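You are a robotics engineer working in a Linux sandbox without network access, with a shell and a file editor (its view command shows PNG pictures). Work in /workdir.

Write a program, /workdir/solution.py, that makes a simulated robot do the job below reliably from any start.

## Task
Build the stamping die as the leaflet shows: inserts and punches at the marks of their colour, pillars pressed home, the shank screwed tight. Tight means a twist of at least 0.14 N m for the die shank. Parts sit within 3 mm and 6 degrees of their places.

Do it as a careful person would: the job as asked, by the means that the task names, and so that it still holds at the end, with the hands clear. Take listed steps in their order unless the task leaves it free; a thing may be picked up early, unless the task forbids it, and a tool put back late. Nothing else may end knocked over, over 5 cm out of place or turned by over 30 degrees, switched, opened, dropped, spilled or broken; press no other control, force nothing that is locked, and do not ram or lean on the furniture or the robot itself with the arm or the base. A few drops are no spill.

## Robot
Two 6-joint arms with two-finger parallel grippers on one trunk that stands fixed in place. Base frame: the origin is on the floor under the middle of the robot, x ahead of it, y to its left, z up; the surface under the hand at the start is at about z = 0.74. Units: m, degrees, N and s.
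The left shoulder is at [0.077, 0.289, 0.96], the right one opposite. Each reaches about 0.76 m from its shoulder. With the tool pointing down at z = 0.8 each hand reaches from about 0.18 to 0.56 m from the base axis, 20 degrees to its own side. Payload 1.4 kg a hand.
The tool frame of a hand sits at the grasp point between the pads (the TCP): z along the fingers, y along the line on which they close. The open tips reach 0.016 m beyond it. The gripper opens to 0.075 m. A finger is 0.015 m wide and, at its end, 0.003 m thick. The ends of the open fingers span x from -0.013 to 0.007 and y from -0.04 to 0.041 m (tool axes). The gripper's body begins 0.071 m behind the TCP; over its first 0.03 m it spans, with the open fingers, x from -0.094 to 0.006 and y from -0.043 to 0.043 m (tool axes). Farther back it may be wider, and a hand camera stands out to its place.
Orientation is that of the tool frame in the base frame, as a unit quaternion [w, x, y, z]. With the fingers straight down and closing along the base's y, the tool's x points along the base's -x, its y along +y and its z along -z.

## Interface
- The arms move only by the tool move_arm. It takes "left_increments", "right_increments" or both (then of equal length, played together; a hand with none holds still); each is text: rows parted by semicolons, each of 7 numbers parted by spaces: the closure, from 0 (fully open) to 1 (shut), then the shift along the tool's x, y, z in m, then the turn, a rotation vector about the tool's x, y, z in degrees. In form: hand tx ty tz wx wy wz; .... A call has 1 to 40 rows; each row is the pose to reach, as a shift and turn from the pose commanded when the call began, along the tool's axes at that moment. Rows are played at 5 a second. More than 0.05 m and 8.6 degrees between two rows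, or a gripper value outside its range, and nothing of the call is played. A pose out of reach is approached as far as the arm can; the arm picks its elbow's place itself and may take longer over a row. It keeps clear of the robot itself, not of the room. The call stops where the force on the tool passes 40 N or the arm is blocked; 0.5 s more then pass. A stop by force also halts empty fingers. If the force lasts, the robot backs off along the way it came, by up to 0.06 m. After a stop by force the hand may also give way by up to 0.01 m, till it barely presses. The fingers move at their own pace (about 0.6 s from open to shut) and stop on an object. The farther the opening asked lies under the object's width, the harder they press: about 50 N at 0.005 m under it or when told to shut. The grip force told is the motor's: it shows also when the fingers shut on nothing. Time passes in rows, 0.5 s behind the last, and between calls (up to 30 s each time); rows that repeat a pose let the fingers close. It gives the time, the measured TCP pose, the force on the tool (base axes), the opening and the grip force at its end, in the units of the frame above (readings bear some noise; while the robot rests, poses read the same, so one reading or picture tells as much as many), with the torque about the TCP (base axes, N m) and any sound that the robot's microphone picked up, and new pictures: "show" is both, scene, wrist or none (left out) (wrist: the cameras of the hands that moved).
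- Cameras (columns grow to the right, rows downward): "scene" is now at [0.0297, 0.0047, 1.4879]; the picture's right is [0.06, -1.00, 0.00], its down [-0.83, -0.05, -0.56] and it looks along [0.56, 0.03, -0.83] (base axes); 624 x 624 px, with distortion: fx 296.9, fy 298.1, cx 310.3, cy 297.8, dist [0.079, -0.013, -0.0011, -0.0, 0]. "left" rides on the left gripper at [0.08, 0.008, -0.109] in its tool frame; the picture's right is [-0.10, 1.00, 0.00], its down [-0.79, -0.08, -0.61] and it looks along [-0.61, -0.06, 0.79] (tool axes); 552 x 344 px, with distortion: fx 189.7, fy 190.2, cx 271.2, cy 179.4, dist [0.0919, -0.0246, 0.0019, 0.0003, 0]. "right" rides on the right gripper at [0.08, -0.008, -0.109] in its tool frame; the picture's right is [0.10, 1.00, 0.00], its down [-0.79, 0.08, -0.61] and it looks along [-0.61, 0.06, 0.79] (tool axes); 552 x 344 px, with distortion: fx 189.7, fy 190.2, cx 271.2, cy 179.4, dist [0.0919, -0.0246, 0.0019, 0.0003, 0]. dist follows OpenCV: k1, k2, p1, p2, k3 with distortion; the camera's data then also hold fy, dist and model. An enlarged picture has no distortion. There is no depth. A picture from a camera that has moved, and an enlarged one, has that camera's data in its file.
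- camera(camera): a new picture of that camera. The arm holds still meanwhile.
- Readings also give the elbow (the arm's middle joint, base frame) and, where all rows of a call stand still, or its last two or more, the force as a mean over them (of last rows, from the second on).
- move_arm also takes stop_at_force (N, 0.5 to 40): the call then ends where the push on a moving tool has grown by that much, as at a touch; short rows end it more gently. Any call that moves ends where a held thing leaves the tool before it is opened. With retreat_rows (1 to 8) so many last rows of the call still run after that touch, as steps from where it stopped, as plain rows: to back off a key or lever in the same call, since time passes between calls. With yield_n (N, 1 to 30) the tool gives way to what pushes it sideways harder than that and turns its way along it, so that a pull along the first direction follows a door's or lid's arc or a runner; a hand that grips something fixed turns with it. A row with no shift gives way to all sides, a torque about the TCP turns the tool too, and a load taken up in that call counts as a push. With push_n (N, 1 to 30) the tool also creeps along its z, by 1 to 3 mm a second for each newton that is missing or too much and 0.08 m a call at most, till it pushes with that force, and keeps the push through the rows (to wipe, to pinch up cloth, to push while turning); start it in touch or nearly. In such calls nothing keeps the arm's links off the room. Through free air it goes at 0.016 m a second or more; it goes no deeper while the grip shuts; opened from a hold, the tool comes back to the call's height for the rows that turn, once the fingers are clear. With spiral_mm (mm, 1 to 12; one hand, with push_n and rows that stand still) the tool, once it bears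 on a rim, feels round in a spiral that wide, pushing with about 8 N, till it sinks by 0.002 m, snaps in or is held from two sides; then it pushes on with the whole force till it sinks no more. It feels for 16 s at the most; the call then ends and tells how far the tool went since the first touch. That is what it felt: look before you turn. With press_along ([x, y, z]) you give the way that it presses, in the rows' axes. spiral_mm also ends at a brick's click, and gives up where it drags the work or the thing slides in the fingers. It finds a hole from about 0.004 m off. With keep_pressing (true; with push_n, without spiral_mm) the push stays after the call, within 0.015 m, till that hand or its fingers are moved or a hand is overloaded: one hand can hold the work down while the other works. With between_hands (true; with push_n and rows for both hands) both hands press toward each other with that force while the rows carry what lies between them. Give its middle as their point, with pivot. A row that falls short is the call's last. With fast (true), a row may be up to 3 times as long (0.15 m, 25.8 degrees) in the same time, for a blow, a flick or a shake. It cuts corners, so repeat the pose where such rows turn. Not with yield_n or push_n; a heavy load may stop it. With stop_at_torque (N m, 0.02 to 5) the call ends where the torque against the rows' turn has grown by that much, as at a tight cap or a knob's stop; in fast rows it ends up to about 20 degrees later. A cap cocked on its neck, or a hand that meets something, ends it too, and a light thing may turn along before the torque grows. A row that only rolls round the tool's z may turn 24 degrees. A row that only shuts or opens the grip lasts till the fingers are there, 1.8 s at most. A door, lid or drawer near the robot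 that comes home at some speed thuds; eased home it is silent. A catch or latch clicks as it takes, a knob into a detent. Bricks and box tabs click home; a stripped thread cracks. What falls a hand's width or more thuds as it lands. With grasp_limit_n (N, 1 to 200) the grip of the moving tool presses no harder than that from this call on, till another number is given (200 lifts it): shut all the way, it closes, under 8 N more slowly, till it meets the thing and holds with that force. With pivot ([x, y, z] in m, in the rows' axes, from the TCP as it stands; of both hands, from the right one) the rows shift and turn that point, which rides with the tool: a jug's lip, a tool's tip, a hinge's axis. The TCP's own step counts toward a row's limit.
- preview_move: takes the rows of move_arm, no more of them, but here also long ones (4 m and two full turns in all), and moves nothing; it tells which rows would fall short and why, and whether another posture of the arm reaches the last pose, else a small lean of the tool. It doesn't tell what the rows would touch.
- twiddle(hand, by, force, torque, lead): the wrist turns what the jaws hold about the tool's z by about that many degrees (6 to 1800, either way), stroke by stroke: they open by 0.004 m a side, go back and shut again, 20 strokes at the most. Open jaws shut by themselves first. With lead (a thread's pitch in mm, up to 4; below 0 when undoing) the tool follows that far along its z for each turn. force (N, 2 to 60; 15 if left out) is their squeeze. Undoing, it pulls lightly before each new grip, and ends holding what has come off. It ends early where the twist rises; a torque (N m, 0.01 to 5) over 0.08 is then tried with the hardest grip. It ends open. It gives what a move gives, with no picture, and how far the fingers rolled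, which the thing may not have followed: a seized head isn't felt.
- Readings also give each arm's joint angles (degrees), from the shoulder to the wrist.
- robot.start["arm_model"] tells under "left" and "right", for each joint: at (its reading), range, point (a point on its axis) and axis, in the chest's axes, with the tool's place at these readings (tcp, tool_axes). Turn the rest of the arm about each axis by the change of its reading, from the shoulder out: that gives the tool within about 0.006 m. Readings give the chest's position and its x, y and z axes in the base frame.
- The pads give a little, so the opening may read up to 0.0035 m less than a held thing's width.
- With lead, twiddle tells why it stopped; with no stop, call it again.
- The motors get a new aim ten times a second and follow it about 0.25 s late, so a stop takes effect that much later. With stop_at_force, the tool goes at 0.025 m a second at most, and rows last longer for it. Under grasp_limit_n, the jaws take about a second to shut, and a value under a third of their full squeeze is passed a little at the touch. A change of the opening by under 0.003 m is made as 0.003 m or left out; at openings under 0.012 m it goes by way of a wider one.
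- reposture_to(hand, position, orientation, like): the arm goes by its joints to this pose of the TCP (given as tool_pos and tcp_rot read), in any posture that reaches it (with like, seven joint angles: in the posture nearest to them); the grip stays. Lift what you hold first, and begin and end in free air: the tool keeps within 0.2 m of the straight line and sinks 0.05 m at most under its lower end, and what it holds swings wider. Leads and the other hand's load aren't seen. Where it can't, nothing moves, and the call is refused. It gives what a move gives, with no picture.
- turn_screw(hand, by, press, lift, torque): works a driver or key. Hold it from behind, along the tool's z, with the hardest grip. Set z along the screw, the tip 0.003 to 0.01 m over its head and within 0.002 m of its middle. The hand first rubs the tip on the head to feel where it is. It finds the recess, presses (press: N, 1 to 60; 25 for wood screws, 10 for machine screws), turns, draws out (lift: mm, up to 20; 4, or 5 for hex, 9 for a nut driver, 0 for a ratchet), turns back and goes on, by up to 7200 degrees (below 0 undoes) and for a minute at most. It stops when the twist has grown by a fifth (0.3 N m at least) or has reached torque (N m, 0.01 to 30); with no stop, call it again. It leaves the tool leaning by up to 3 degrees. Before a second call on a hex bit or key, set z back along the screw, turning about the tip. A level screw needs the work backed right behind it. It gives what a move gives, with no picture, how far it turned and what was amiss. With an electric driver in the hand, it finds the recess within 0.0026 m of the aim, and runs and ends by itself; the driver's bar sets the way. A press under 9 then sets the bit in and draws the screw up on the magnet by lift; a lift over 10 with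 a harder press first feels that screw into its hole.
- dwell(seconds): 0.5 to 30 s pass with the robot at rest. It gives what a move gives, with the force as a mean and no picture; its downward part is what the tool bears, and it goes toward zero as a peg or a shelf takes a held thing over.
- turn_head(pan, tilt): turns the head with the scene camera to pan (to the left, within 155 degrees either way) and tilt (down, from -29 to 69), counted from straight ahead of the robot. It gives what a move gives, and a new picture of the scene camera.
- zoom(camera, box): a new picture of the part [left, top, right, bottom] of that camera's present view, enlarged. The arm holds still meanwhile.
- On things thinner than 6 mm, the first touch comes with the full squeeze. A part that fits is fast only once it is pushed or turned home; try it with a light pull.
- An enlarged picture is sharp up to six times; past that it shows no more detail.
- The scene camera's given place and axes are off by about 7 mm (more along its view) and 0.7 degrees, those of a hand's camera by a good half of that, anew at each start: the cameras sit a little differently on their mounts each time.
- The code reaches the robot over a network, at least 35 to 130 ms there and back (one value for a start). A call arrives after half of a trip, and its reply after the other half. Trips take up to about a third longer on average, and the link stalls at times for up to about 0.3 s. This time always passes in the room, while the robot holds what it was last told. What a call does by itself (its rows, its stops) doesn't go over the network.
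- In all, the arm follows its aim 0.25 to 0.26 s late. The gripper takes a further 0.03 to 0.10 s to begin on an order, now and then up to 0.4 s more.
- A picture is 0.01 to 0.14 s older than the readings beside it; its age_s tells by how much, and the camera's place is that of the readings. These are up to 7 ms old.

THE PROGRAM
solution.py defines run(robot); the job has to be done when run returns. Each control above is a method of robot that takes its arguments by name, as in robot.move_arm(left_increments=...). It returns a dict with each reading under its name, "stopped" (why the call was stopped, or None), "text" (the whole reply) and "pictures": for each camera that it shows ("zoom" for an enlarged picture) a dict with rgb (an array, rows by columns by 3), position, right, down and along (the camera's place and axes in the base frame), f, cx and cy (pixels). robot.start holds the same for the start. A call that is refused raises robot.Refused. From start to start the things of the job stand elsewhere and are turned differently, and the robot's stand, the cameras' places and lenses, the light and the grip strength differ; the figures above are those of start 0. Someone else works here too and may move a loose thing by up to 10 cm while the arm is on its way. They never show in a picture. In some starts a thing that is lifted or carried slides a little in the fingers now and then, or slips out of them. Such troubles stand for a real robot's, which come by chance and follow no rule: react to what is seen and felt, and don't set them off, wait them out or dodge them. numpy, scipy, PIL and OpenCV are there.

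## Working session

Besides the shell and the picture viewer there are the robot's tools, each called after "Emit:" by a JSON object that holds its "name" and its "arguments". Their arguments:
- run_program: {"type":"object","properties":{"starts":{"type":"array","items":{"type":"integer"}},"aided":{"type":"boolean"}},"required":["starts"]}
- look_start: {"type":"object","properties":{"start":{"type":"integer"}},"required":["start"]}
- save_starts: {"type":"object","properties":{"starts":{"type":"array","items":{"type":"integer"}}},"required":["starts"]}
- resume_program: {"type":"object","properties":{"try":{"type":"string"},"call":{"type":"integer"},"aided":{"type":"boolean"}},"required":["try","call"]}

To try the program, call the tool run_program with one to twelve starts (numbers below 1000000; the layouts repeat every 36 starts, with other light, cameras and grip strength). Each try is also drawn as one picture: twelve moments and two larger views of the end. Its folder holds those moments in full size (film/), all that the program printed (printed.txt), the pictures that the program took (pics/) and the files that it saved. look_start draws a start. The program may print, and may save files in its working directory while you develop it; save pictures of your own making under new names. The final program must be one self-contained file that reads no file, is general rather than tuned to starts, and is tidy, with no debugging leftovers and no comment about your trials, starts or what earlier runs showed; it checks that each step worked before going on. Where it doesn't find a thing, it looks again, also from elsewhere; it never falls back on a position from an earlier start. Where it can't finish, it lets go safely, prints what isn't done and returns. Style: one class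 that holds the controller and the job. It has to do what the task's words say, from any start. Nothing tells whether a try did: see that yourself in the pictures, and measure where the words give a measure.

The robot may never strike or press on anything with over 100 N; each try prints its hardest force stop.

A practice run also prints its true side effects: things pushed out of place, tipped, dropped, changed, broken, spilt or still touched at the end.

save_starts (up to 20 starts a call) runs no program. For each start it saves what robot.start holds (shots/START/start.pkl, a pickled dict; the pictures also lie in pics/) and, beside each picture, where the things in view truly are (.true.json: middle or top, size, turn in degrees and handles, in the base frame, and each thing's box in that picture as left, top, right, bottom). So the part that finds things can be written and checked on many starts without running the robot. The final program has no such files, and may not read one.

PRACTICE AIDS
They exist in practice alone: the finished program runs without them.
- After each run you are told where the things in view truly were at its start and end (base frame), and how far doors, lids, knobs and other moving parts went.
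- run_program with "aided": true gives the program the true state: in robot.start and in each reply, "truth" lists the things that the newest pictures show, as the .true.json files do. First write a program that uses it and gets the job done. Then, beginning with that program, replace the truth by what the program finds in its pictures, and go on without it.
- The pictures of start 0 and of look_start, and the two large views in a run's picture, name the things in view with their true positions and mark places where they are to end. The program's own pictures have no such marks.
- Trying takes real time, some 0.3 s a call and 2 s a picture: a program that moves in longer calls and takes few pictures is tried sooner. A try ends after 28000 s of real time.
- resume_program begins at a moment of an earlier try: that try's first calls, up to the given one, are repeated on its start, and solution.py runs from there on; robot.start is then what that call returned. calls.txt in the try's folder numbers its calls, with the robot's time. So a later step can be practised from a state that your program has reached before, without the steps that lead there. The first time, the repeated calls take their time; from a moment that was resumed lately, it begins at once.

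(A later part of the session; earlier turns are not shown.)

```bash
cd /workdir; cat src/a_geometry.py src/b_shapes.py src/c_vision.py
```

```text
"""Builds the stamping die shown on the leaflet. Lengths are in mm, angles in degrees, forces in N."""

import itertools
from contextlib import suppress
from types import SimpleNamespace as Record

import cv2
import numpy as np
from scipy.optimize import least_squares, linear_sum_assignment
from scipy.spatial import ConvexHull
from scipy.spatial.transform import Rotation

inv = np.linalg.inv
norm = np.linalg.norm
TABLE = 740.0
UP = np.array([0.0, 0.0, 1.0])


# ---------------------------------------------------------------- poses (4 x 4, or stacks of them)

def motion(vector):
    """The pose made of a shift and a rotation vector."""
    vector = np.asarray(vector, float)
    flat = vector.reshape(-1, 6)
    pose = np.tile(np.eye(4), (len(flat), 1, 1))
    pose[:, :3, :3] = Rotation.from_rotvec(np.radians(flat[:, 3:])).as_matrix()
    pose[:, :3, 3] = flat[:, :3]
    return pose.reshape(vector.shape[:-1] + (4, 4))


def vector_of(pose):
    """The inverse of motion."""
    spin = Rotation.from_matrix(pose[..., :3, :3].reshape(-1, 3, 3)).as_rotvec()
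    return np.concatenate([pose[..., :3, 3], np.degrees(spin).reshape(pose.shape[:-2] + (3,))], -1)


def at(x=0.0, y=0.0, z=0.0, roll=0.0, pitch=0.0, yaw=0.0):
    """A shift and a turn about one of the axes."""
    return motion(np.stack(np.broadcast_arrays(x, y, z, roll, pitch, yaw), -1))


def carry(pose, points):
    return np.asarray(points, float) @ np.swapaxes(pose[..., :3, :3], -1, -2) + pose[..., None, :3, 3]


def heading(pose):
    return np.degrees(np.arctan2(pose[1, 0], pose[0, 0]))


def slant(poses):
    """How far the z axis is from the vertical."""
    return np.degrees(np.arccos(np.clip(poses[..., 2, 2], -1, 1)))


def unit(vectors):
    return vectors / np.maximum(norm(vectors, axis=-1, keepdims=True), 1e-9)


# ---------------------------------------------------------------- arm kinematics

SHOULDERS = {"left": np.array([60.0, 300.0, 960.0]), "right": np.array([60.0, -300.0, 960.0])}
JOINT_LOW = np.array([-140, -84, 24, -84, -80, -113])
JOINT_HIGH = np.array([140, 114, 170, 84, 80, 113])
JOINT_AXES = (2, 1, 1, 1, 0, 2)
LINKS = np.array([[0, 0, 0], [20, 0, 0], [0, 0, 264], [-60, 0, 245], [0, 0, 74], [0, 0, 0], [44, 0, 166.3]])


def frames(hand, joints):
    """The frames of the six joints and, last, of the tool."""
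    joints = np.asarray(joints, float)
    chain = [at(*SHOULDERS[hand])]
    for index, axis in enumerate(JOINT_AXES):
        step = np.zeros(joints.shape)
        step[..., :3], step[..., 3 + axis] = LINKS[index], joints[..., index]
        chain.append(chain[-1] @ motion(step))
    return chain[1:] + [chain[-1] @ at(*LINKS[-1])]


def forward(hand, joints):
    return frames(hand, joints)[-1]


def inverse(hand, pose):
    """Joint angles for tool poses, elbow up; NaN where the arm is too short."""
    across, along = pose[..., :3, 0], pose[..., :3, 2]
    wrist = pose[..., :3, 3] - pose[..., :3, :3] @ LINKS[-1] - SHOULDERS[hand]
    swing = np.arctan2(wrist[..., 1], wrist[..., 0])
    outward = np.stack([np.cos(swing), np.sin(swing), 0 * swing], -1)
    pitch = np.arctan2((along * outward).sum(-1), -along[..., 2])
    radius = np.hypot(wrist[..., 0], wrist[..., 1]) - LINKS[1, 0] - LINKS[4, 2] * np.sin(pitch)
    height = wrist[..., 2] + LINKS[4, 2] * np.cos(pitch)
    upper, fore, span = LINKS[2, 2], norm(LINKS[3]), np.hypot(radius, height)
    with np.errstate(invalid="ignore"):
        lift = np.arctan2(radius, height) - np.arccos((upper**2 + span**2 - fore**2) / (2 * upper * span))
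        elbow = np.arccos((span**2 - upper**2 - fore**2) / (2 * upper * fore)) - np.arctan2(*LINKS[3, ::2])
        lean = -np.arcsin((along * np.cross(UP, outward)).sum(-1))
    back = -outward * np.cos(pitch)[..., None] - UP * np.sin(pitch)[..., None]
    roll = np.arctan2((np.cross(back, across) * along).sum(-1), (back * across).sum(-1))
    return np.degrees(np.stack([swing, lift, elbow, np.pi - pitch - lift - elbow, lean, roll], -1))


def slack(joints):
    """The distance to the nearest joint limit; negative beyond it or out of reach."""
    return np.nan_to_num(np.minimum(joints - JOINT_LOW, JOINT_HIGH - joints).min(-1), nan=-99)


def jacobian(hand, joints):
    """Shift of the tool (mm) and its turn (rad) for each radian of each joint."""
    chain = frames(hand, joints)
    axes = np.stack([frame[..., :3, axis] for frame, axis in zip(chain, JOINT_AXES)], -2)
    arms = np.stack([chain[-1][..., :3, 3] - frame[..., :3, 3] for frame in chain[:-1]], -2)
    return np.concatenate([np.cross(axes, arms), axes], -1)


def pointing(yaw, tilt):
    """Fingers down, closing across the heading yaw, and leaning forward by tilt."""
    return at(yaw=yaw) @ at(pitch=180 - np.asarray(tilt, float))


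def backed(poses, heights):
    """Tool poses drawn up by heights: along the fingers if that leads away from the trunk, else straight."""
    way = poses[..., :3, 2] / poses[..., 2:3, 2]
    way = np.where((way[..., :1] > 0) & (poses[..., :1, 3] < 280), way, UP)
    return at(*np.moveaxis(way * np.asarray(heights, float)[..., None], -1, 0)) @ poses


# ---------------------------------------------------------------- shapes
# A shape has convex solids (to hide things and to collide with), edges (point, direction)
# and spots of known colour (point, normal, colour). Its origin is the middle of its underside.

COLOURS = ("table", "red", "yellow", "blue", "grey", "black", "bronze", "any")
GREY, ANY = COLOURS.index("grey"), COLOURS.index("any")


def outline(length, width, radius, z=0.0, centre=(0, 0)):
    """The corners of a rounded rectangle; a circle where the radius is half the width."""
    arc = np.radians(np.linspace(0, 90, 9 if radius > 4.5 else 3))
    quarters = [np.c_[sx * (length / 2 - radius) + radius * np.cos(arc + k * np.pi / 2),
                      sy * (width / 2 - radius) + radius * np.sin(arc + k * np.pi / 2), 0 * arc]
                for k, (sx, sy) in enumerate([(1, 1), (-1, 1), (-1, -1), (1, -1)])]
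    return np.vstack(quarters) + [*centre, z]


def trace(corners, step):
    """Points and directions at even steps round a closed polygon."""
    sides = np.roll(corners, -1, 0) - corners
    ends = np.cumsum(norm(sides, axis=1))
    count = max(int(ends[-1] / step), 8)
    way = (np.arange(count) + 0.5) * ends[-1] / count
    side = np.searchsorted(ends, way)
    directions = unit(sides[side])
    return np.c_[corners[side] + sides[side] - directions * (ends[side] - way)[:, None], directions]


def solid(corners, crisp=True):
    """A convex body; its silhouette is a usable edge if it is crisp."""
    planes = np.unique(ConvexHull(corners).equations.round(3), axis=0)
    if len(planes) > 18:
        angles = np.arange(16) * np.pi / 8
        normals = np.vstack([np.c_[np.cos(angles), np.sin(angles), 0 * angles], UP, -UP])
        planes = np.c_[normals, -(corners @ normals.T).max(0)]
    return Record(solids=[Record(corners=corners, planes=planes, crisp=crisp)])


def rim(length, width, radius, z, centre=(0, 0), density=1):
    return Record(edges=[trace(outline(length, width, radius, z, centre), (1.0 + length / 60) / density)])


def spots(colour, length, width, radius, z, centre=(0, 0), facing=0):
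    """A ring of spots on a level face, or on one that faces outward (1) or inward (-1)."""
    ring = trace(outline(length, width, radius, z, centre), (length + width) / 12 + 1)
    normals = facing * np.cross(ring[:, 3:], UP) if facing else np.tile(UP, (len(ring), 1))
    return Record(spots=[np.c_[ring[:, :3], normals, np.full(len(ring), COLOURS.index(colour))]])


def join(*pieces, rest=np.eye(4)):
    """One shape of several; rest is where its upright frame is, if it lies."""
    return Record(rest=rest, **{key: [item for piece in pieces for item in getattr(piece, key, [])]
                                for key in ("solids", "edges", "spots")})


def block(length, width, radius, low, high, top=None, side=None, bevel=0.0, centre=(0, 0), crisp=True):
    """An upright prism with the colours of its top and sides; bare metal sides have none."""
    face = (length - 2 * bevel, width - 2 * bevel, max(radius - bevel, 0))
    corners = [outline(*face, high, centre)] + [outline(length, width, radius, z, centre) for z in (low, high - bevel)]
    inset = min(width / 10, 2.5)
    pieces = [solid(np.vstack(corners), crisp)]
    if top:
        pieces.append(spots(top, face[0] - 2 * inset, face[1] - 2 * inset, max(face[2] - inset, 0), high, centre))
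    if side:
        pieces += [spots(side, length, width, radius, low + (high - low) * share, centre, 1) for share in (0.25, 0.75)]
    return join(*pieces)


def patch(colour, length, width, z, centre):
    return join(rim(length, width, 0.8, z, centre), spots(colour, length * 0.7, width * 0.4, 0, z, centre))


def halo(length, width, radius, high, gap=3.0):
    """The table that shows round a thing: beyond its top and before its foot."""
    ring = (length + 2 * gap, width + 2 * gap, radius + gap)
    return join(spots("table", *ring, high, facing=-1), spots("table", *ring, 0, facing=1))


STATIONS = (-39, -13, 13, 39)
MARKS = ("red", "yellow", "blue", "grey")
MARK_ROW = -37.1
POSTS = (-66, 66)
SLOTS = (-22.1, 22.1)
RACK_TOP = 32
RACK_PLACES = (-126, -84, -42, 0, 42, 84, 126)
FINGER = np.array([(15, -6.7, 2.7), (-12.2, -26.3, 7.5), (-40, -46, 19), (-68, -66, 25)])  # z, back edge, thickness


def plate(colour, thickness, mouth, openings, side=None):
    return join(block(166, 56, 4, 0, thickness, colour, side, crisp=bool(side)), rim(165.4, 55.4, 4, thickness),
                *[rim(mouth, mouth, mouth / 2, thickness, (x, 0)) for x in POSTS], *openings, halo(166, 56, 4, thickness))


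def insert(colour):
    return join(block(21, 25, 1.2, 0, 17, crisp=False), block(21.3, 25.3, 1.2, 17, 25, side=colour, bevel=0.7),
                *[patch(colour, 19, 5.3, 25, (0, y)) for y in (-8.9, 8.9)], halo(21, 25, 1.2, 25))


def punch(colour):
    return join(block(9, 13, 1, 6, 55, crisp=False), block(15.1, 19.1, 1, 55, 67, colour, colour, bevel=0.3),
                rim(14.6, 18.6, 1, 67))


def fingers(opening):
    """Both fingers in the tool's frame, each a thin tip, a thick root and a foot, with their outlines."""
    pieces = []
    for side in (-1, 1):
        def corner(level, back, outer):
            z, rear, thickness = FINGER[level]
            return [rear if back else 6, side * (opening / 2 + outer * thickness), z]

        for levels in ((0, 1), (1, 2, 3)):
            pieces.append(solid(np.array([corner(*key) for key in itertools.product(levels, (0, 1), (0, 1))]), False))
        pieces.append(block(94, 21, 0, -68, -48, centre=(-41, side * (opening / 2 + 10.5)), crisp=False))
        line = [corner(*key) for key in ((1, 1, 0), (0, 1, 0), (0, 0, 0), (0, 0, 1), (1, 0, 1), (2, 0, 1))]
        pieces.append(Record(edges=[trace(np.array(line + line[-2:0:-1]), 2.0)]))
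    return join(*pieces)


def wedge(half_width, *profile):
    return solid(np.array([(x, y, z) for x, z in profile for y in (-half_width, half_width)], float))


def leaflet():
    """A board that leans back from its lower edge, with the prop behind it."""
    board = at(pitch=-60)
    corners = np.vstack([carry(board, outline(305, 428, 0, 0, (152.5, 0))), outline(170, 428, 0, 0, (85, 0))])
    paper = carry(board, trace(outline(60, 420, 0, 0, (34, 0)), 20)[:, :3])
    table = [(-6, y, 0) for y in range(-200, 201, 20)] + [(x, y, 0) for x in range(0, 40, 5) for y in (-222, 222)]
    marks = [np.c_[points, np.tile([*UP, COLOURS.index(colour)], (len(points), 1))]
             for points, colour in ((paper, "grey"), (table, "table"))]
    return join(solid(corners), Record(spots=marks))


def skin(shape, step):
    """Points all over the surfaces of a shape's solids, about a step apart."""
    points = []
    for piece in shape.solids:
        for triangle in piece.corners[ConvexHull(piece.corners).simplices]:
            count = int(np.ptp(triangle, axis=0).max() / step) + 1
            shares = [(i, j, count - i - j) for i in range(count + 1) for j in range(count + 1 - i)]
            points.append(np.array(shares) / count @ triangle)
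    points = np.vstack(points)
    return points[np.unique(np.round(points / (0.7 * step)), axis=0, return_index=True)[1]]


def moved(shape, pose):
    """The shape with all its points and directions taken to the pose."""
    def carried(rows):
        return np.c_[carry(pose, rows[:, :3]), rows[:, 3:6] @ pose[:3, :3].T, rows[:, 6:]]

    return Record(edges=[carried(rows) for rows in shape.edges], spots=[carried(rows) for rows in shape.spots], solids=[
        Record(corners=carry(pose, piece.corners), planes=piece.planes @ inv(pose), crisp=piece.crisp) for piece in shape.solids])


def toppled(shape, turn, hold):
    """A shape of prisms that lies turned, with its origin under the point to hold."""
    pieces = [Record(edges=shape.edges, spots=[rows for rows in shape.spots if rows[0, 6]])]
    for piece in shape.solids:
        _, foot, head = np.split(piece.corners, 3)
        ribs = list(np.stack([foot, head], 1)[1::3]) if len(foot) == 12 else []
        pieces.append(Record(solids=[Record(corners=piece.corners, planes=piece.planes, crisp=not ribs)],
                             edges=[trace(line, 2.0 if len(line) == 2 else 1.3) for line in [foot, head] + ribs]))
    corners = carry(turn, np.vstack([piece.corners for piece in shape.solids]))
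    rest = at(*-carry(turn, [hold])[0, :2], -corners[:, 2].min()) @ turn
    pieces = [moved(join(*pieces), rest)]
    if turn[2, 2] < -0.9:  # upturned, its lowest colours lie in shadow
        pieces[0].spots = [rows[(rows[:, 2] > 7) | (rows[:, 5] < -0.5)] for rows in pieces[0].spots]
    for piece in pieces[0].solids:
        low, high = piece.corners.min(0), piece.corners.max(0)
        pieces.append(spots("any", *(high - low)[:2] * [0.85, 0.3], 0, high[2] - 1, (low + high)[:2] / 2))
    corners = np.vstack([piece.corners for piece in pieces[0].solids])
    low, high = corners.min(0), corners.max(0)
    pieces.append(moved(join(halo(*(high - low)[:2], 0, high[2])), at(*(low + high)[:2] / 2)))
    return join(*pieces, rest=rest)


def clearance(points, bodies, enough=25.0):
    """The smallest gap between the points and the bodies, up to enough."""
    points = points.reshape(-1, 3)
    gap = enough
    for shape, pose in bodies:
        corners = carry(pose, np.vstack([piece.corners for piece in shape.solids]))
        near = points[points[:, 2] < corners[:, 2].max() + enough]
        near = carry(inv(pose), near[((near > corners.min(0) - enough) & (near < corners.max(0) + enough)).all(1)])
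        for piece in shape.solids:
            gap = (near @ piece.planes[:, :3].T + piece.planes[:, 3]).max(1).min(initial=gap)
    return gap


PUNCH_SLOTS = [rim(11.3, 15.3, 1.2, 10, (x, 0)) for x in STATIONS]
SHAPES = {
    "shoe": join(block(196, 92, 4, 0, 24, "grey", crisp=False), rim(195.3, 91.2, 4, 24), halo(196, 92, 4, 24),
                 *[rim(23, 27.2, 2, 24, (x, 0)) for x in STATIONS],
< truncated lines 321-375 >
...s poses in which this hull of the hand enters this hull of the trunk.
HULL = skin(join(solid(np.array([(x, side * y, z) for z, y, back in ((13, 38, -6), (-12, 42, -26), (-48, 58, -52))
                                 for x in (2, back) for side in (-1, 1)], float)),
                 block(86, 116, 1, -110, -48, centre=(-41, 0)), block(66, 66, 33, -205, -110, centre=(-44, 0)),
                 wedge(4, (70, -105), (90, -110), (71, -142), (20, -115))), 12)
TRUNK = join(wedge(445, (-80, 785), (165, 785), (171, 791), (171, 860), (165, 866), (-80, 866)),
             *[block(160, 160, 80, 869, 1015, centre=shoulder[:2]) for shoulder in SHOULDERS.values()]), at()
# ---------------------------------------------------------------- vision
# A view has a picture, the camera's pose and its pinhole figures. A body is (shape, pose).

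def project(view, points):
    local = (points - view.pose[:3, 3]) @ view.pose[:3, :3]
    return view.centre + view.focal * local[..., :2] / np.maximum(local[..., 2:], 1.0)


def inside(view, pixels, border=0):
    return ((pixels >= border) & (pixels <= np.array(view.rgb.shape[1::-1]) - 1 - border)).all(-1)


def read_maps(maps, layers, pixels):
    columns, rows = np.moveaxis((pixels + 0.5).astype(np.int32), -1, 0)
    return maps[layers, rows.clip(0, maps.shape[1] - 1), columns.clip(0, maps.shape[2] - 1)]


def colour_maps(image):
    """How much each pixel looks like each of COLOURS, from 0 to 1."""
    hue, saturation, value = cv2.split(cv2.cvtColor(image, cv2.COLOR_RGB2HSV))

    def above(values, low, high):
        return np.clip((values - low) / (high - low), 0, 1)

    def tint(middle, width):
        return above(np.abs((hue - middle + 180) % 360 - 180), width + 8, width) * above(saturation, 0.28, 0.42)

    green = image[..., 1][(tint(160, 22) > 0.5) & (value > 50)]
    level = np.median(green) if green.size > 0.05 * hue.size else 110.0
    lit = above(value / level, 0.42, 0.58)
    table = tint(160, 24) * above(value / level, 0.3, 0.45)
    return np.stack([table, tint(357, 14) * above(value, 25, 45), tint(50, 8) * above(value / level, 0.7, 1.0),
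                     tint(214, 16) * lit, above(saturation, 0.36, 0.22) * lit, 1 - lit,
                     tint(45, 25) * above(value, 15, 30), 1 - table])


def edge_maps(image):
    """Edge strength for eight directions of the edge's normal."""
    dx, dy = (cv2.Sobel(image, cv2.CV_32F, *order, scale=1 / 8) for order in ((1, 0), (0, 1)))
    xx, xy, yy = (np.einsum("ijk,ijk->ij", a, b) for a, b in ((dx, dx), (dx, dy), (dy, dy)))
    turns = [(float(np.cos(angle)), float(np.sin(angle))) for angle in np.arange(8) * np.pi / 8]
    maps = [np.tanh(np.sqrt(np.abs(c * c * xx + 2 * c * s * xy + s * s * yy)) / 11) for c, s in turns]
    return [np.maximum(maps[k] - 0.7 * maps[k - 4], 0) for k in range(8)]


def hidden(points, eye, bodies, margin):
    """Which points lie behind one of the bodies, grown by the margin."""
    blocked = np.zeros(len(points), bool)
    for shape, pose in bodies:
        local = carry(inv(pose), np.vstack([points, eye]))
        for piece in shape.solids:
            heights = local @ piece.planes[:, :3].T + piece.planes[:, 3] - margin
            start, rise = heights[:-1], heights[-1] - heights[:-1]
            crossing = -start / np.where(np.abs(rise) < 1e-9, 1e-9, rise)
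            entry = np.where(rise <= -1e-9, crossing, 0).max(1, initial=0)
            blocked |= entry < np.where(rise > -1e-9, crossing, 1).min(1, initial=1)
    return blocked


def cover(view, bodies, grow=2):
    """The pixels that the bodies take up."""
    mask = np.zeros(view.rgb.shape[:2], np.uint8)
    for shape, pose in bodies:
        for piece in shape.solids:
            corners = carry(pose, piece.corners)
            depths = (corners - view.pose[:3, 3]) @ view.pose[:3, 2] - 20
            ahead, behind = corners[depths > 0], corners[depths <= 0]
            shares = depths[depths > 0][:, None] / (depths[depths > 0][:, None] - depths[depths <= 0])
            cuts = ahead[:, None] + shares[..., None] * (behind - ahead[:, None])
            if len(ahead):
                pixels = project(view, np.vstack([ahead, cuts.reshape(-1, 3)]))
                cv2.fillConvexPoly(mask, cv2.convexHull(pixels.round().astype(np.int32)), 1)
    return cv2.dilate(mask, np.ones((2 * grow + 1,) * 2, np.uint8)) > 0


def visible_edges(view, bodies, others):
    """Points and directions of the bodies' rims and silhouettes that the view shows."""
    found = []
    for shape, pose in bodies:
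        edges = list(shape.edges)
        for piece in shape.solids:
            if piece.crisp:
                pixels = project(view, carry(pose, piece.corners)).astype(np.float32)
                hull = piece.corners[cv2.convexHull(pixels, returnPoints=False)[:, 0]]
                edges.append(trace(hull, 1.0 + np.ptp(hull, axis=0).max() / 60))
        found += [np.c_[carry(pose, edge[:, :3]), edge[:, 3:] @ pose[:3, :3].T] for edge in edges]
    edges = np.vstack(found)
    edges = edges[inside(view, project(view, edges[:, :3]), 4)]
    eye = view.pose[:3, 3]
    return edges[~hidden(edges[:, :3], eye, bodies, -0.45) & ~hidden(edges[:, :3], eye, others, 0.8)]


def linearise(view, edges, pivot):
    """The edges' pixels and normals, and how the pixels follow a small motion about the pivot."""
    pixels = project(view, edges[:, :3])
    normals = unit(project(view, edges[:, :3] + 0.1 * edges[:, 3:]) - pixels)[:, ::-1] * [-1, 1]
    moved = project(view, carry(pivot @ motion(0.01 * np.eye(6)) @ inv(pivot), edges[:, :3]))
    return pixels, normals, (moved - pixels) / 0.01


def nearest_edges(image, pixels, normals, width):
    """The offset along each normal to the most likely edge, and that edge's strength."""
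    offsets = np.linspace(-2.5, 2.5, 41) * width
    along = normals[:, None, ::-1] * [-1, 1]

    def profile(shift):
        grid = pixels[:, None] + (offsets + shift)[:, None] * normals[:, None]
        return sum(cv2.remap(image, (grid + k * along).astype(np.float32), None, cv2.INTER_LINEAR,
                             borderMode=cv2.BORDER_REPLICATE) for k in (-1, 0, 1)) / 3

    slope = norm(profile(1) - profile(-1), axis=2) / 2
    before, middle, after = slope[:, :-2], slope[:, 1:-1], slope[:, 2:]
    peaks = np.tanh(middle / 10) * ((middle >= before) & (middle > after))
    best = np.arange(len(pixels)), (peaks * np.exp(-0.5 * (offsets[1:-1] / width) ** 2)).argmax(1)
    bend = np.maximum(2 * middle - before - after, 1e-6)[best]
    between = np.clip(0.5 * (after - before)[best] / bend, -0.5, 0.5)
    return offsets[1:-1][best[1]] + between * (offsets[1] - offsets[0]), peaks[best]


def align(view, bodies, others, pivot, spread):
    """Moves the bodies as one, about the pivot and within the spread, onto the picture's edges.

    Gives that move, the share of their edges that the picture bears out, and the information gained.
    """
    spread = np.asarray(spread, float)
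    best = Record(move=np.eye(4), support=0.0, merit=-np.inf, information=np.zeros((6, 6)))
    edges = visible_edges(view, bodies, others)
    if len(edges) < 12:
        return best
    scale = view.focal / np.median(norm(edges[:, :3] - view.pose[:3, 3], axis=1))
    pixels, normals, slopes = linearise(view, edges[::len(edges) // 250 + 1], pivot)
    layers = np.round(np.arctan2(normals[:, 1], normals[:, 0]) * 8 / np.pi).astype(int) % 8
    random = np.random.default_rng(0)
    stray = np.sqrt(np.mean(np.sum((spread[:, None] * (slopes * normals).sum(2)) ** 2, 0)))
    guesses = random.normal(size=(3000, 6))
    corner = np.maximum(pixels.min(0) - 5 * stray - 8, 0).astype(int)
    end = (pixels.max(0) + 5 * stray + 8).astype(int)
    for step in (0.4, 0.25, 0.15, 0.08):
        blur = max(0.4 * step * stray, 0.3 * scale, 1.0)
        maps = np.stack([cv2.GaussianBlur(layer[corner[1]:end[1], corner[0]:end[0]], (0, 0), blur) for layer in view.edges])
        scores = read_maps(maps, layers, pixels - corner + np.tensordot(guesses * spread, slopes, 1)).mean(1)
        leaders = guesses[np.argsort(-scores * np.exp(-0.006 * (guesses**2).sum(1)))[:30]]
        guesses = np.vstack([leaders, np.repeat(leaders, 40, 0) + step * random.normal(size=(1200, 6))])
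    noise = np.hypot(0.4, 0.15 * scale)
    for state in (guesses[0] * spread, np.zeros(6)):
        for count, width in enumerate(np.array([4, 3, 2.2, 1.6, 1.6, 1.6]) * noise):
            move = pivot @ motion(state) @ inv(pivot)
            if count in (0, 3):
                edges = visible_edges(view, [(shape, move @ pose) for shape, pose in bodies], others)
                rest = np.c_[carry(inv(move), edges[:, :3]), edges[:, 3:] @ move[:3, :3]]
            if len(rest) < 12:
                break
            edges = np.c_[carry(move, rest[:, :3]), rest[:, 3:] @ move[:3, :3].T]
            pixels, normals, slopes = linearise(view, edges, move @ pivot)
            slopes = (slopes * normals).sum(2).T
            offsets, strength = nearest_edges(view.smooth, pixels, normals, width)
            change = np.zeros(6)
            for _ in range(3):
                weights = strength / (1 + ((offsets - slopes @ change) / (0.6 * width)) ** 2) ** 2
                weights *= min(1.0, 8 / np.sqrt(len(edges)) / 2.5) / noise**2
                information = slopes.T * weights @ slopes
                change = np.linalg.solve(information + np.diag(spread**-2),
                                         slopes.T @ (weights * offsets) - state / spread**2)
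            state = vector_of(motion(state) @ motion(change))
        else:
            support = np.mean(strength * np.exp(-0.5 * ((offsets - slopes @ change) / (1.5 * noise)) ** 2))
            merit = support - 0.004 * np.sum((state / spread) ** 2)
            if merit > best.merit:
                best = Record(move=pivot @ motion(state) @ inv(pivot), support=support, merit=merit,
                              information=information)
    return best


def likeness(view, maps, shape, poses):
    """How well the colours in the picture suit the shape at each pose, from 0 to 1."""
    marks = np.vstack(shape.spots)
    points = carry(poses, marks[:, :3])
    normals = marks[:, 3:6] @ np.swapaxes(poses[..., :3, :3], -1, -2)
    facing = (normals * (view.pose[:3, 3] - points)).sum(-1) > 0
    pixels, colours = project(view, points), marks[:, 6].astype(int)
    values = np.where(inside(view, pixels), read_maps(maps, colours, pixels), 0.4)
    groups = (colours[:, None] == np.unique(colours)).astype(float)
    shares = ((values * facing) @ groups + 0.25) / (facing @ groups + 0.5)
    return np.exp(np.log(shares).mean(-1))


def masked_maps(view, others):
    """Colour maps that say nothing either way where other things are."""
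    maps = view.colours.copy()
    maps[:, cover(view, others)] = 0.4
    return maps


def match(view, maps, kind, pose, others, spread):
    """Aligns a kind of part with the view, starting from a pose, and rates it by its edges and colours."""
    fit = align(view, [(SHAPES[kind], pose)], others, pose, spread)
    fit.kind, fit.pose = kind, fit.move @ pose
    fit.merit = fit.support + likeness(view, maps, SHAPES[kind], fit.pose) * (fit.support > 0.28)
    return fit


def main_colour(kind):
    """The colour of most of a kind's spots that show from above."""
    marks = np.vstack(SHAPES[kind].spots)
    return np.bincount(marks[(marks[:, 6] > 0) & (marks[:, 5] > -0.5), 6].astype(int)).argmax()


def wire_score(view, shape, poses):
    """How strong the picture's edges are along all edges of the shape, for each pose."""
    edges = np.vstack(shape.edges)
    edges = edges[::len(edges) // 70 + 1]
    pixels = project(view, carry(poses, edges[:, :3]))
    along = project(view, carry(poses, edges[:, :3] + edges[:, 3:])) - pixels
    layers = np.round(np.arctan2(along[..., 0], -along[..., 1]) * 8 / np.pi).astype(int) % 8
    return read_maps(view.soft, layers, pixels).mean(-1)


def search(sights, kind, low, high, rests=None):
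    """Likely poses, best first, of a kind of part between two corners, from views with their colour maps.

    It stands on the table, or else it may lean, at the heights that rests gives for each place.
    """
    shape = SHAPES[kind]
    marks = np.vstack(shape.spots)
    own = marks[marks[:, 6] > 0]
    length, width = np.ptp(own[:, :2], axis=0)
    step = np.clip(min(length, width) / 4, 4.0, 14.0)
    places = np.stack(np.meshgrid(*[np.arange(a, b, step) for a, b in zip(low, high)], [TABLE]), -1).reshape(-1, 3)
    places = rests(places) if rests else places
    coarse, middle = [], own[:, 2].mean() * UP
    for view, maps in sights:
        scale = view.focal / norm(view.pose[:3, 3] - [*(np.add(low, high) / 2), TABLE])
        window = int(np.clip(width, 16, 90) * scale) + 1
        near = cv2.blur(np.float32(maps[main_colour(kind)] > 0.35 + 0.15 * (not rests)), (window, window))
        pixels = project(view, places + middle)
        places = places[np.where(inside(view, pixels), read_maps(near[None], 0, pixels) > 0.12, len(sights) > 1)]
        brush = np.ones((int((step + length / 16) * scale) | 1,) * 2, np.uint8)
        coarse.append((view, np.stack([0.7 * cv2.dilate(layer, brush) + 0.3 * layer for layer in maps])))
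    if not len(places):
        return []

    def rate(poses, sights, wired):
        return np.concatenate([np.mean([
            likeness(view, maps, shape, poses[k:k + 500]) + (wired and wire_score(view, shape, poses[k:k + 500]))
            for view, maps in sights], 0) for k in range(0, len(poses), 500)]) - 0.02 * np.log1p(slant(poses) / 5)

    states = np.vstack([np.c_[places, np.full(len(places), yaw)] for yaw in HEADINGS.get(kind, range(0, 180, 15))])
    poses = at(*states.T[:3], yaw=states[:, 3])
    scores, seeds = rate(poses, coarse, bool(rests)), []
    apart, least = max(2.5 * step, length / 4), 0.7 * scores.max()
    while len(seeds) < 30 and scores.max() > least:
        seeds.append(poses[scores.argmax()])
        scores[(np.abs(states - states[scores.argmax()]) < [apart, apart, apart, 38]).all(1)] = 0
    seeds, random = np.array(seeds), np.random.default_rng(0)
    spread = np.array([max(step, length / 6), max(step, width / 6), *np.multiply((6, 20, 20), bool(rests)), 15])
    pivot = at(*middle)
    for share in np.repeat((0.8, 0.6, 0.8, 0.4, 0.6, 0.3, 0.15, 0.06), 3 if rests else 1):
        steps = share * spread * random.normal(size=(60, 6)) * (random.random((60, 6)) < 0.6)
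        trials = seeds[:, None] @ pivot @ motion(np.vstack([np.zeros(6), steps])) @ inv(pivot)
        scores = rate(trials.reshape(-1, 4, 4), sights, bool(rests)).reshape(len(seeds), -1)
        seeds = trials[np.arange(len(seeds)), scores.argmax(1)]
    found = []
    for index in np.argsort(-scores.max(1)):
        if not rests or all(np.abs(vector_of(inv(pose) @ seeds[index]) / [1, 1, 1, 4, 4, 4]).max() > 4 for _, pose in found):
            found.append((scores[index].max(), seeds[index]))
    return found
```

```bash
cd /workdir; sed -n 186,255p src/b_shapes.py; cat src/d_robot.py
```

```text
        for piece in shape.solids:
            gap = (near @ piece.planes[:, :3].T + piece.planes[:, 3]).max(1).min(initial=gap)
    return gap


PUNCH_SLOTS = [rim(11.3, 15.3, 1.2, 10, (x, 0)) for x in STATIONS]
SHAPES = {
    "shoe": join(block(196, 92, 4, 0, 24, "grey", crisp=False), rim(195.3, 91.2, 4, 24), halo(196, 92, 4, 24),
                 *[rim(23, 27.2, 2, 24, (x, 0)) for x in STATIONS],
                 *[rim(102.2, 12.3, 2, 24, (0, y)) for y in SLOTS],
                 *[rim(15.8, 15.8, 7.9, 24, (x, 0)) for x in POSTS],
                 *[rim(15.8, 8.9, 0.8, 24, (x, MARK_ROW)) for x in STATIONS]),
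    "rack": join(block(294, 30, 1.5, 4, RACK_TOP, "grey", "grey", bevel=0.5), block(294, 46, 2, 0, 4), halo(294, 46, 2, 4)),
    "leaflet": leaflet(),
    "guide": join(block(100, 10, 0.5, 0, 28, "black", "black"), rim(99.6, 9.6, 0.5, 28), halo(100, 10, 0, 28),
                  *[rim(0.2, 9.6, 0, 28, (x, 0)) for x in (-49.7, 49.7)]),
    "pillar": join(block(14, 14, 7, 0, 116, side="any", bevel=2), rim(10, 10, 5, 116, density=2),
                   rim(13.8, 13.8, 6.9, 0, density=2)),
    "stripper": plate("grey", 10, 17, PUNCH_SLOTS),
    "holder": plate("black", 10, 23.5, PUNCH_SLOTS, "black"),
    "top plate": plate("blue", 14, 17, [rim(12.8, 12.8, 6.4, 14)], "blue"),
    "spring": join(block(25.5, 25.5, 12.75, 0, 32, "red", "red"), rim(15.2, 15.2, 7.6, 32), halo(26, 26, 13, 32)),
    "bush": join(block(28, 28, 14, 0, 3.5, "bronze"), block(21, 21, 10.5, 3.5, 22, "bronze", bevel=1.2),
                 rim(15.4, 15.4, 7.7, 22), rim(28, 28, 14, 3.5), halo(28, 28, 14, 3.5)),
    "shank": join(block(10, 10, 5, 0, 11, crisp=False), block(27.5, 27.5, 13.75, 11, 26, side="black"),
                  block(20, 20, 10, 26, 48, bevel=1.5), rim(17, 17, 8.5, 48)),
    **{colour + " insert": insert(colour) for colour in MARKS},
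    **{colour + " punch": punch(colour) for colour in MARKS},
}


def fall(kind, turn, hold, width, after=None, symmetry=360):
    """A way in which a part may lie after a fall, with the point and the width to hold it by.

    A quarter turn that takes its x axis down makes it the kind after; by default it then stands upright.
    """
    return Record(kind=kind, turn=turn, hold=hold, width=width, after=after or kind, symmetry=symmetry)


FALLS = {
    "guide on its side": fall("guide", at(roll=90), (0, 0, 14), 28, "guide on end", 180),
    "guide on end": fall("guide", at(yaw=180) @ at(pitch=90), (0, 0, 14), 10, symmetry=180),
    "lying spring": fall("spring", at(pitch=-90), (0, 0, 16), 26, symmetry=180),
    "lying bush": fall("bush", at(pitch=-101), (0, 0, 16), 21),
    "upturned bush": fall("bush", at(pitch=180), (0, 0, 5), 28, "lying bush", 15),
    "lying pillar": fall("pillar", at(pitch=-90), (0, 0, 96), 14),
    "lying shank": fall("shank", at(pitch=-99), (0, 0, 39), 20),
}
for mark in MARKS:
    FALLS |= {
        f"{mark} insert on its face": fall(f"{mark} insert", at(pitch=-90), (0, 0, 14), 25),
        f"{mark} insert on its side": fall(f"{mark} insert", at(pitch=-90) @ at(yaw=90), (0, 0, 14), 21),
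        f"upturned {mark} insert": fall(f"{mark} insert", at(pitch=180), (0, 0, 10), 25, f"{mark} insert on its face", 180),
        f"{mark} punch on its face": fall(f"{mark} punch", at(pitch=-86.5), (0, 0, 64), 19),
        f"{mark} punch on its side": fall(f"{mark} punch", at(pitch=-86.5) @ at(yaw=90), (0, 0, 64), 15),
    }
SHAPES |= {name: toppled(SHAPES[way.kind], way.turn, way.hold) for name, way in FALLS.items()}
HEADINGS = {"leaflet": range(-40, 41, 5), "rack": range(-120, -59, 5), "shoe": range(0, 360, 15), "spring": [0], "bush": [0],
            **{name: range(0, way.symmetry, 15) for name, way in FALLS.items()}}
PALM = join(block(100, 92, 10, -130, -69, centre=(-44, 0)), block(76, 76, 38, -205, -130, centre=(-44, 0)),
            wedge(22, (66, -96), (98, -109), (98, -122), (75, -145), (6, -140), (6, -112)))
PALM_SKIN = skin(PALM, 12)
CROSSBAR = block(244, 880, 5, 805, 852, centre=(42, 0)), at()
# The robot refuses poses in which this hull of the hand enters this hull of the trunk.
HULL = skin(join(solid(np.array([(x, side * y, z) for z, y, back in ((13, 38, -6), (-12, 42, -26), (-48, 58, -52))
                                 for x in (2, back) for side in (-1, 1)], float)),
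                 block(86, 116, 1, -110, -48, centre=(-41, 0)), block(66, 66, 33, -205, -110, centre=(-44, 0)),
                 wedge(4, (70, -105), (90, -110), (71, -142), (20, -115))), 12)
TRUNK = join(wedge(445, (-80, 785), (165, 785), (171, 791), (171, 860), (165, 866), (-80, 866)),
             *[block(160, 160, 80, 869, 1015, centre=shoulder[:2]) for shoulder in SHOULDERS.values()]), at()
# ---------------------------------------------------------------- the robot and the job

STIFFNESS = np.array([80.0, 80.0, 80.0, 10.0, 10.0, 10.0])  # N m for each radian
FRICTION = np.array([0.2, 0.38, 0.22, 0.2, 0.2, 0.15])  # degrees that a joint stays behind its aim
OPEN = 75.0
SLACK = 4.0  # how much wider than a part the fingers open to let go
APPROACH = 50.0  # how far above a part the hand stops to look
HOVER = 16.0  # how far over a rim a held part stops for a look, at least
DRAW = 50.0  # how far a part is drawn up out of the rack
ANY_TILT = range(-35, 56, 5)
RIGHTING = ((50, 0), (-40, 180))  # tilts and skews of grips that leave room for a quarter turn
HOPS = ((0, 0), (1.7, 0), (-1.7, 0), (0, 1.3), (0, -1.3), (3.4, 0), (-3.4, 0), (2, 1.5), (2, -1.5), (-2, 1.5), (-2, -1.5))
PRESS = (18, 23, 28, 33)  # the pushes tried on a pillar
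RESTING = (3, 3, 3, 0.4, 0.4, 4)  # how far a thing on the table may be from a rough match
DIE_SPREAD = (2.5, 2.5, 2.5, 0.6, 0.6, 0.5)
SCENE_SPREAD = (3, 3, 5, 0.7, 0.7, 3)
ARM_SPREAD = (3, 3, 2, 0.3, 0.6, 0.1, *[2.0] * 6, 1.5, 1.5, 1.5, 0.4, 0.4, 0.4)  # errors of base, joints and tool
BASE_LEAN = (0, 0, 0, 0, -0.9, 0)
BENCH = (124, -620), (820, 850)
GRID = 5.0
TRIES = 12
STRIDE = 10.0
TRAIL = 105.0  # how far behind the hole a towed plate has its pivot
RACKED = {"pillar": 5, **{colour + " punch": 5 for colour in MARKS}, "shank": 23}  # heights of their lower ends
PLATES = ("stripper", "top plate", "holder")
LOOSE = (*PLATES, "guide", "guide", "spring", "spring", "bush", "bush", *(colour + " insert" for colour in MARKS))
ORDER = (*(colour + " insert" for colour in MARKS), "guide", "guide", "pillar", "pillar", "stripper", "spring", "spring",
         "bush", "bush", "holder", *(colour + " punch" for colour in MARKS), "top plate", "shank")


def handling(width, height, depth, seat=0, rims=(), symmetry=180, weight=0.0, push=4.0, proud=3.5,
             tilts=range(-10, 26, 5), skews=(0,), leans=(0,), short=0):
    """How a kind of part is gripped and fitted.

    The fingers close on its width and reach down from its top by depth. It rests at the height seat
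    above the bench, or by up to proud above that, and on its way down it has to pass rims at the given heights.
    It is let go so far short of its seat. Set down with one of the leans, it still comes to stand.
    """
    return Record(width=width, height=height, depth=depth, seat=seat, rims=rims, weight=weight, push=push,
                  proud=proud, tilts=tilts, skews=(0, 180) if symmetry == 360 else skews, leans=leans, short=short,
                  rise=max(rims, default=seat) - seat + max(HOVER, 0.75 * depth), turns=np.arange(0, 360, symmetry))


def fallen_handling(name):
    way = FALLS[name]
    middle = carry(SHAPES[name].rest, [way.hold])[0, 2]
    reach = min(7, middle - 1.5)
    return handling(way.width, middle + reach, 2 * reach, symmetry=way.symmetry, weight=HANDLING[way.kind].weight,
                    short=10 * ("punch" in name))


HANDLING = {
    "shoe": handling(32, 24, 10, symmetry=360),
    "guide": handling(10, 28, 7, 8, (24,), weight=1.6),
    "pillar": handling(14, 116, 34, 8, (24,), 15, 1.4, 9),
    "stripper": handling(56, 10, 8.5, 36, (124,), weight=5.8),
    "spring": handling(26, 32, 15, 46, (124,), 15, 0.4, 2),
    "bush": handling(21, 22, 12, 78, (124,), 15, 0.4, 2, leans=(0, -12, 12)),
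    "holder": handling(56, 10, 8.5, 82, (124, 100), weight=5.8),
    "top plate": handling(56, 14, 11, 104, (124,), weight=2.8),
    "shank": handling(27.5, 48, 33, 107, (118,), 15, 1.3, proud=8, tilts=[0]),
    **{colour + " insert": handling(25, 25, 8, 8, (24,), weight=0.5, skews=(0, 90)) for colour in MARKS},
    **{colour + " punch": handling(19, 67, 10, 37, (92, 46), weight=0.7) for colour in MARKS},
}
HANDLING |= {name: fallen_handling(name) for name in FALLS}


def read_pose(position, matrix):
    left, _, right = np.linalg.svd(matrix)
    pose = at(*1000 * np.asarray(position))
    pose[:3, :3] = left @ right
    return pose


def camera_pose(picture):
    return read_pose(picture["position"], np.transpose([picture["right"], picture["down"], picture["along"]]))


def make_view(rgb, pose, focal, centre, **more):
    smooth = cv2.GaussianBlur(rgb.astype(np.float32), (0, 0), 0.7)
    return Record(rgb=rgb, smooth=smooth, colours=colour_maps(smooth), edges=edge_maps(smooth),
                  pose=pose, focal=focal, centre=np.asarray(centre), **more)


def read_bench(layer, points):
    """The values of a map of the bench at these points."""
    return read_maps(layer[None], 0, ((points[..., :2] - BENCH[0]) / GRID)[..., ::-1])


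def body(part):
    return SHAPES[part.kind], part.pose


def corners_of(bodies):
    return np.vstack([carry(pose, piece.corners) for shape, pose in bodies for piece in shape.solids])


def upright(pose):
    """A frame at the same place and heading whose z is vertical."""
    return at(*pose[:3, 3], yaw=heading(pose))


def levelled(pose):
    """The pose stood flat on the table below it."""
    return at(*pose[:2, 3], TABLE, yaw=heading(pose))


def grounded(pose, view):
    """The pose slid along the line of sight until it stands flat on the table."""
    sight = pose[:3, 3] - view.pose[:3, 3]
    return at(*(pose[:3, 3] + sight * (TABLE - pose[2, 3]) / sight[2]), yaw=heading(pose))


class Part:
    """A thing on the bench; its state is fixed, loose, propped on other things, racked, stuck short of its seat, or fitted.

    Its kind is its name, or the way it lies if it has fallen over. Its pose is None while it is lost.
    Its traces are where it was lost and then where it was wrongly thought to be.
    """

    def __init__(self, name, pose=None, state="loose"):
        self.name, self.kind, self.pose, self.state = name, name, pose, state
        self.seat, self.home, self.traces, self.just_seen = None, pose, [], False

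    def lose(self, last):
        self.pose, self.state = None, "loose"
        self.traces.append(last[:2, 3])

    def kinds(self):
        """The ways it can lie about."""
        stands = self.name == "pillar" or self.name not in RACKED
        return [self.name] * stands + [kind for kind, way in FALLS.items() if way.kind == self.name]

    def draw(self):
        """How far it has to go straight up to come free."""
        return {"racked": DRAW, "loose": 12}.get(self.state, max(HANDLING[self.kind].rise, 25))


class Trouble(Exception):
    """A step did not work."""


def grips(kind, tilt, skew=0):
    """The tool's poses in a part's frame, one for each turn that leaves the part the same."""
    how, lean = HANDLING[kind], np.radians(tilt)
    pads = how.height - how.depth + how.depth / 2 * np.cos(lean) + 6.4 * abs(np.sin(lean))
    return at(z=pads) @ pointing(how.turns + skew, tilt) @ at(z=how.depth / 2 - FINGER[0, 0])


def strain(joints):
    """How awkward a posture is; infinite where the arm cannot take it."""
    margins = np.nan_to_num(np.minimum(joints - JOINT_LOW, JOINT_HIGH - joints), nan=-99)
    cost = (np.clip(1 - margins / [20, 15, 30, 15, 30, 15], 0, 1) ** 2).sum(-1) * 2 + (joints[..., 5] / 250) ** 2
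    return np.where(margins.min(-1) > 2, cost, np.inf)


def tight(loads):
    """Whether the twists felt while screwing (N m) show a tight screw."""
    return loads[-1] >= 0.4 or min(loads[-4:]) >= 0.22


def eased(count):
    """Shares of a way, with a gentle start and end."""
    share = np.arange(1, count + 1) / count
    return share - 0.6 * np.sin(2 * np.pi * share) / (2 * np.pi)


class DieBuilder:
    """Finds the parts, learns the errors of arms and cameras, and builds the die step by step."""

    def __init__(self, robot):
        self.robot = robot
        self.reading = robot.start
        self.lenses = {name: {key: value for key, value in picture.items() if key != "rgb"} | {"size": picture["rgb"].shape[1::-1]}
                       for name, picture in robot.start["pictures"].items()}
        self.scene_error = np.eye(4)
        self.scene_pose = camera_pose(self.lenses["scene"])
        self.arms = {}
        for hand in SHOULDERS:
            mount = inv(self.read_tool(hand)) @ camera_pose(self.lenses[hand])
            self.arms[hand] = Record(mount=mount, eye=mount, base=np.eye(4), offsets=np.zeros(6), tip=np.eye(4),
                                     aim=self.joints(hand), lag=np.zeros(6), trim=np.zeros(6), force=np.zeros(3),
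                                     lost=False, opening=OPEN, held=None, grip=None, span=None, snags=0)
        self.parts = [Part("leaflet", state="fixed"), Part("rack", state="fixed"), *(Part(kind) for kind in ("shoe", *LOOSE))]
        self.rack, self.shoe = self.parts[1:3]
        self.shoe.seat = np.eye(4)
        self.sightings = []
        self.stations = {}
        self.mat, self.clutter, self.before, self.scene = None, None, None, None
        self.heard = ""
        self.failures = 0
        self.random = np.random.default_rng(0)

    # ---- where the hands are

    def read_tool(self, hand):
        matrix = Rotation.from_quat(np.roll(self.reading[hand + "_tcp_rot"], -1)).as_matrix()
        return read_pose(self.reading[hand + "_tool_pos"], matrix)

    def joints(self, hand):
        return inverse(hand, self.read_tool(hand))

    def tool(self, hand, joints=None):
        """The true pose of the tool at these joint readings, by default the present ones."""
        arm = self.arms[hand]
        return arm.base @ forward(hand, (self.joints(hand) if joints is None else joints) + arm.offsets) @ arm.tip

    def joints_for(self, hand, pose):
        arm = self.arms[hand]
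        return inverse(hand, inv(arm.base) @ pose @ inv(arm.tip)) - arm.offsets

    def nearest_hand(self, pose):
        return min(self.arms, key=lambda hand: norm(pose[:3, 3] - SHOULDERS[hand]))

    def width(self, hand):
        return 1000 * self.reading[hand + "_opening"]

    # ---- moving

    def play(self, hand, aims, **options):
        """Sends joint aims as rows."""
        arm = self.arms[hand]
        for first in range(0, len(aims), 24):
            chunk = np.asarray(aims[first:first + 24])
            steps = vector_of(inv(forward(hand, arm.aim)) @ forward(hand, chunk)) * [1e-3, 1e-3, 1e-3, 1, 1, 1]
            text = ";".join(" ".join(f"{value:.6f}" for value in (1 - arm.opening / OPEN, *step)) for step in steps)
            self.reading = self.robot.move_arm(**{hand + "_increments": text}, **options)
            arm.aim = chunk[-1]
            self.heard += self.reading.get("heard") or ""
            if self.reading["stopped"] or "out of reach" in self.reading["text"]:
                arm.aim, arm.force, arm.lost = self.joints(hand), np.zeros(3), True
                raise Trouble(self.reading["stopped"] or "a move fell short")

    def regain(self, hand):
        """Makes the arm's aim known again after a call that ended early or moved the arm by itself."""
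        arm, pose = self.arms[hand], self.read_tool(hand)
        try:
            self.reading = self.robot.reposture_to(hand=hand, position=list(pose[:3, 3] / 1000), orientation=list(
                np.roll(Rotation.from_matrix(pose[:3, :3]).as_quat(), 1)))
        except self.robot.Refused:
            return
        arm.aim, arm.lost = inverse(hand, pose), False

    def give(self, hand, joints, force):
        """How far the joints give while the tool exerts this force."""
        torque = (jacobian(hand, joints)[..., :3] * np.asarray(force)[..., None, :]).sum(-1) / 1000
        return np.degrees(torque / STIFFNESS)

    def follow(self, hand, path, force=None, free=True):
        """Takes the joints along a path, allowing for friction and for the force that the tool is to exert."""
        arm = self.arms[hand]
        force = arm.force if force is None else np.asarray(force, float)
        place, lags = self.joints(hand), []
        for joints in path:
            moving = np.abs(joints - place) > 0.1
            arm.lag = np.where(moving, np.sign(joints - place) * FRICTION, arm.lag)
            place = np.where(moving, joints, place)
            lags.append(arm.lag + arm.trim)
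        forces = np.linspace(arm.force, force, len(path) + 1)[1:]
        arm.force = force
        self.play(hand, self.limited(hand, path + self.give(hand, path, forces) + lags))
        if free and self.tool(hand)[2, 3] < self.tool(hand, path[-1])[2, 3] + 8:
            arm.trim = np.clip(arm.trim + 0.35 * (path[-1] - self.joints(hand)), -1.5, 1.5)

    def limited(self, hand, aims):
        """The aims, with more put in wherever a step would be too long for one row."""
        aims = np.vstack([self.arms[hand].aim, aims])
        poses = forward(hand, aims)
        steps = vector_of(inv(poses[:-1]) @ poses[1:])
        counts = np.maximum(norm(steps[:, :3], axis=1) / 45, norm(steps[:, 3:], axis=1) / 6.5).astype(int) + 1
        return np.vstack([np.linspace(a, b, count + 1)[1:] for a, b, count in zip(aims, aims[1:], counts)])

    def line(self, hand, start, goal, pace):
        """Joints along a straight way of the tool, at so many mm a row."""
        way = vector_of(inv(start) @ goal)
        count = int(max(norm(way[:3]), 6 * norm(way[3:])) / pace) + 2
        return self.joints_for(hand, start @ motion(eased(count)[:, None] * way))

    def glide(self, hand, goal, pace=8.0, force=None, free=True):
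        path = self.line(hand, self.tool(hand), goal, pace)
        if slack(path).min() < -4:
            raise Trouble("a straight move leaves the arm's reach")
        self.follow(hand, path, force, free)

    def miss(self, hand, goal, point=(0, 0, 0)):
        """How far a point that rides with the tool is from where the goal would have it."""
        return (carry(self.tool(hand), [point]) - carry(goal, [point]))[0]

    def set_opening(self, hand, opening):
        arm = self.arms[hand]
        arm.opening = float(np.clip(opening, 0, OPEN))
        self.play(hand, [arm.aim])

    # ---- keeping clear

    def obstacles(self, *leave_out):
        """The bodies of all things whose place is known, but for those in the hands."""
        leave_out += tuple(arm.held for arm in self.arms.values())
        return [body(part) for part in self.parts if part.pose is not None and part not in leave_out]

    def hand_skin(self, hand, opening=None):
        """Points all over the hand and what it holds, or over the empty hand at some opening."""
        arm = self.arms[hand]
        if opening is None and arm.held:
            return np.vstack([self.hand_skin(hand, arm.span), carry(arm.grip, skin(SHAPES[arm.held.kind], 7))])
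        return np.vstack([PALM_SKIN, skin(fingers(arm.opening if opening is None else opening), 5)])

    def routes(self, hand, start, goal):
        """Joint paths from start to goal, from the direct one to ones that draw up and in at both ends."""
        def drawn(joints, rise):
            pose = self.tool(hand, joints)
            inward = unit((SHOULDERS[hand] - pose[:3, 3]) * [1, 1, 0])
            shifts = at(*(np.arange(0, 200, 20)[:, None] * inward).T)[:, None]
            options = self.joints_for(hand, shifts @ [backed(pose, rise), at(z=rise) @ pose]).reshape(-1, 6)
            return next((option for option in options if slack(option) > 3), joints - [0, rise / 8, 0, 0, 0, 0])

        low = min(self.tool(hand, joints)[2, 3] for joints in (start, goal))
        for height in (None, low + 40, low + 80, 915, 955, 1000, 1050):
            stops = [start, goal]
            if height:
                stops[1:1] = [drawn(joints, max(height - self.tool(hand, joints)[2, 3], 0)) for joints in stops]
            lengths = np.cumsum([0] + [np.abs((b - a) * [1, 1, 0.8, 0.6, 0.6, 0.6]).max() + 1e-3 for a, b in zip(stops, stops[1:])])
            way = eased(int(lengths[-1] / 2.6) + 2) * lengths[-1]
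            yield np.transpose([np.interp(way, lengths, column) for column in np.transpose(stops)])

    def room(self, hand, joints, points, obstacles, floor=TABLE, push=0.0):
        """The least gap that the hand's points and the forearm keep at these joints, also while pushing down."""
        arm = self.arms[hand]
        chain = arm.base @ np.array(frames(hand, np.atleast_2d(joints) + arm.offsets))
        cloud = carry(chain[-1] @ arm.tip, points)
        forearm = carry(chain[2], np.linspace([-60, 0, 60], LINKS[3], 8))
        aims = forward(hand, joints + self.give(hand, joints, -push * UP) if push else joints)
        return min(clearance(cloud, obstacles), clearance(cloud[:, len(PALM_SKIN):], [CROSSBAR]),
                   clearance(forearm, obstacles, 65) - 40, clearance(carry(aims, HULL), [TRUNK]) + min(self.failures, 3),
                   cloud[..., 2].min() - floor, cloud[:, :len(PALM_SKIN), 2].min() - TABLE)

    def travel(self, hand, goal):
        """Goes to a pose through free air."""
        if self.arms[hand].lost:
            self.regain(hand)
        start, end = self.joints(hand), self.joints_for(hand, goal)
        if slack(end) < -2:
            raise Trouble("a pose is out of reach")
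        points, obstacles = self.hand_skin(hand), self.obstacles()
        wanted = min(18, 0.8 * self.room(hand, np.array([start, end]), points, obstacles))
        best, widest = None, -np.inf
        for path in self.routes(hand, start, end):
            room = self.room(hand, path, points, obstacles)
            if room > widest:
                best, widest = path, room
            if room >= wanted:
                break
        if widest < min(wanted, 2):
            raise Trouble("there is no free way to a pose")
        self.follow(hand, best)
        if norm(self.miss(hand, goal)) > 22:
            raise Trouble("the hand is held up on its way")

    def withdraw(self, hand):
        """Draws the hand up until it is clear of everything, as far as the arm reaches."""
        points, obstacles = self.hand_skin(hand), self.obstacles()
        poses = backed(self.tool(hand), np.arange(20, 150, 10))
        goal = None
        for pose, joints in zip(poses, self.joints_for(hand, poses)):
            if slack(joints) < 0:
                break
            goal = pose
            if self.room(hand, joints, points, obstacles) > 14:
                break
        if goal is not None:
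            self.glide(hand, goal, free=False)

    def use(self, working):
        """Takes the other hands out of the way and out of the scene camera's view."""
        for hand, shoulder in SHOULDERS.items():
            side = np.sign(shoulder[1])
            goal = at(130, side * 590, 1000) @ pointing(side * 50, 0)
            if hand != working and norm(self.miss(hand, goal)) > 50:
                self.travel(hand, goal)
```

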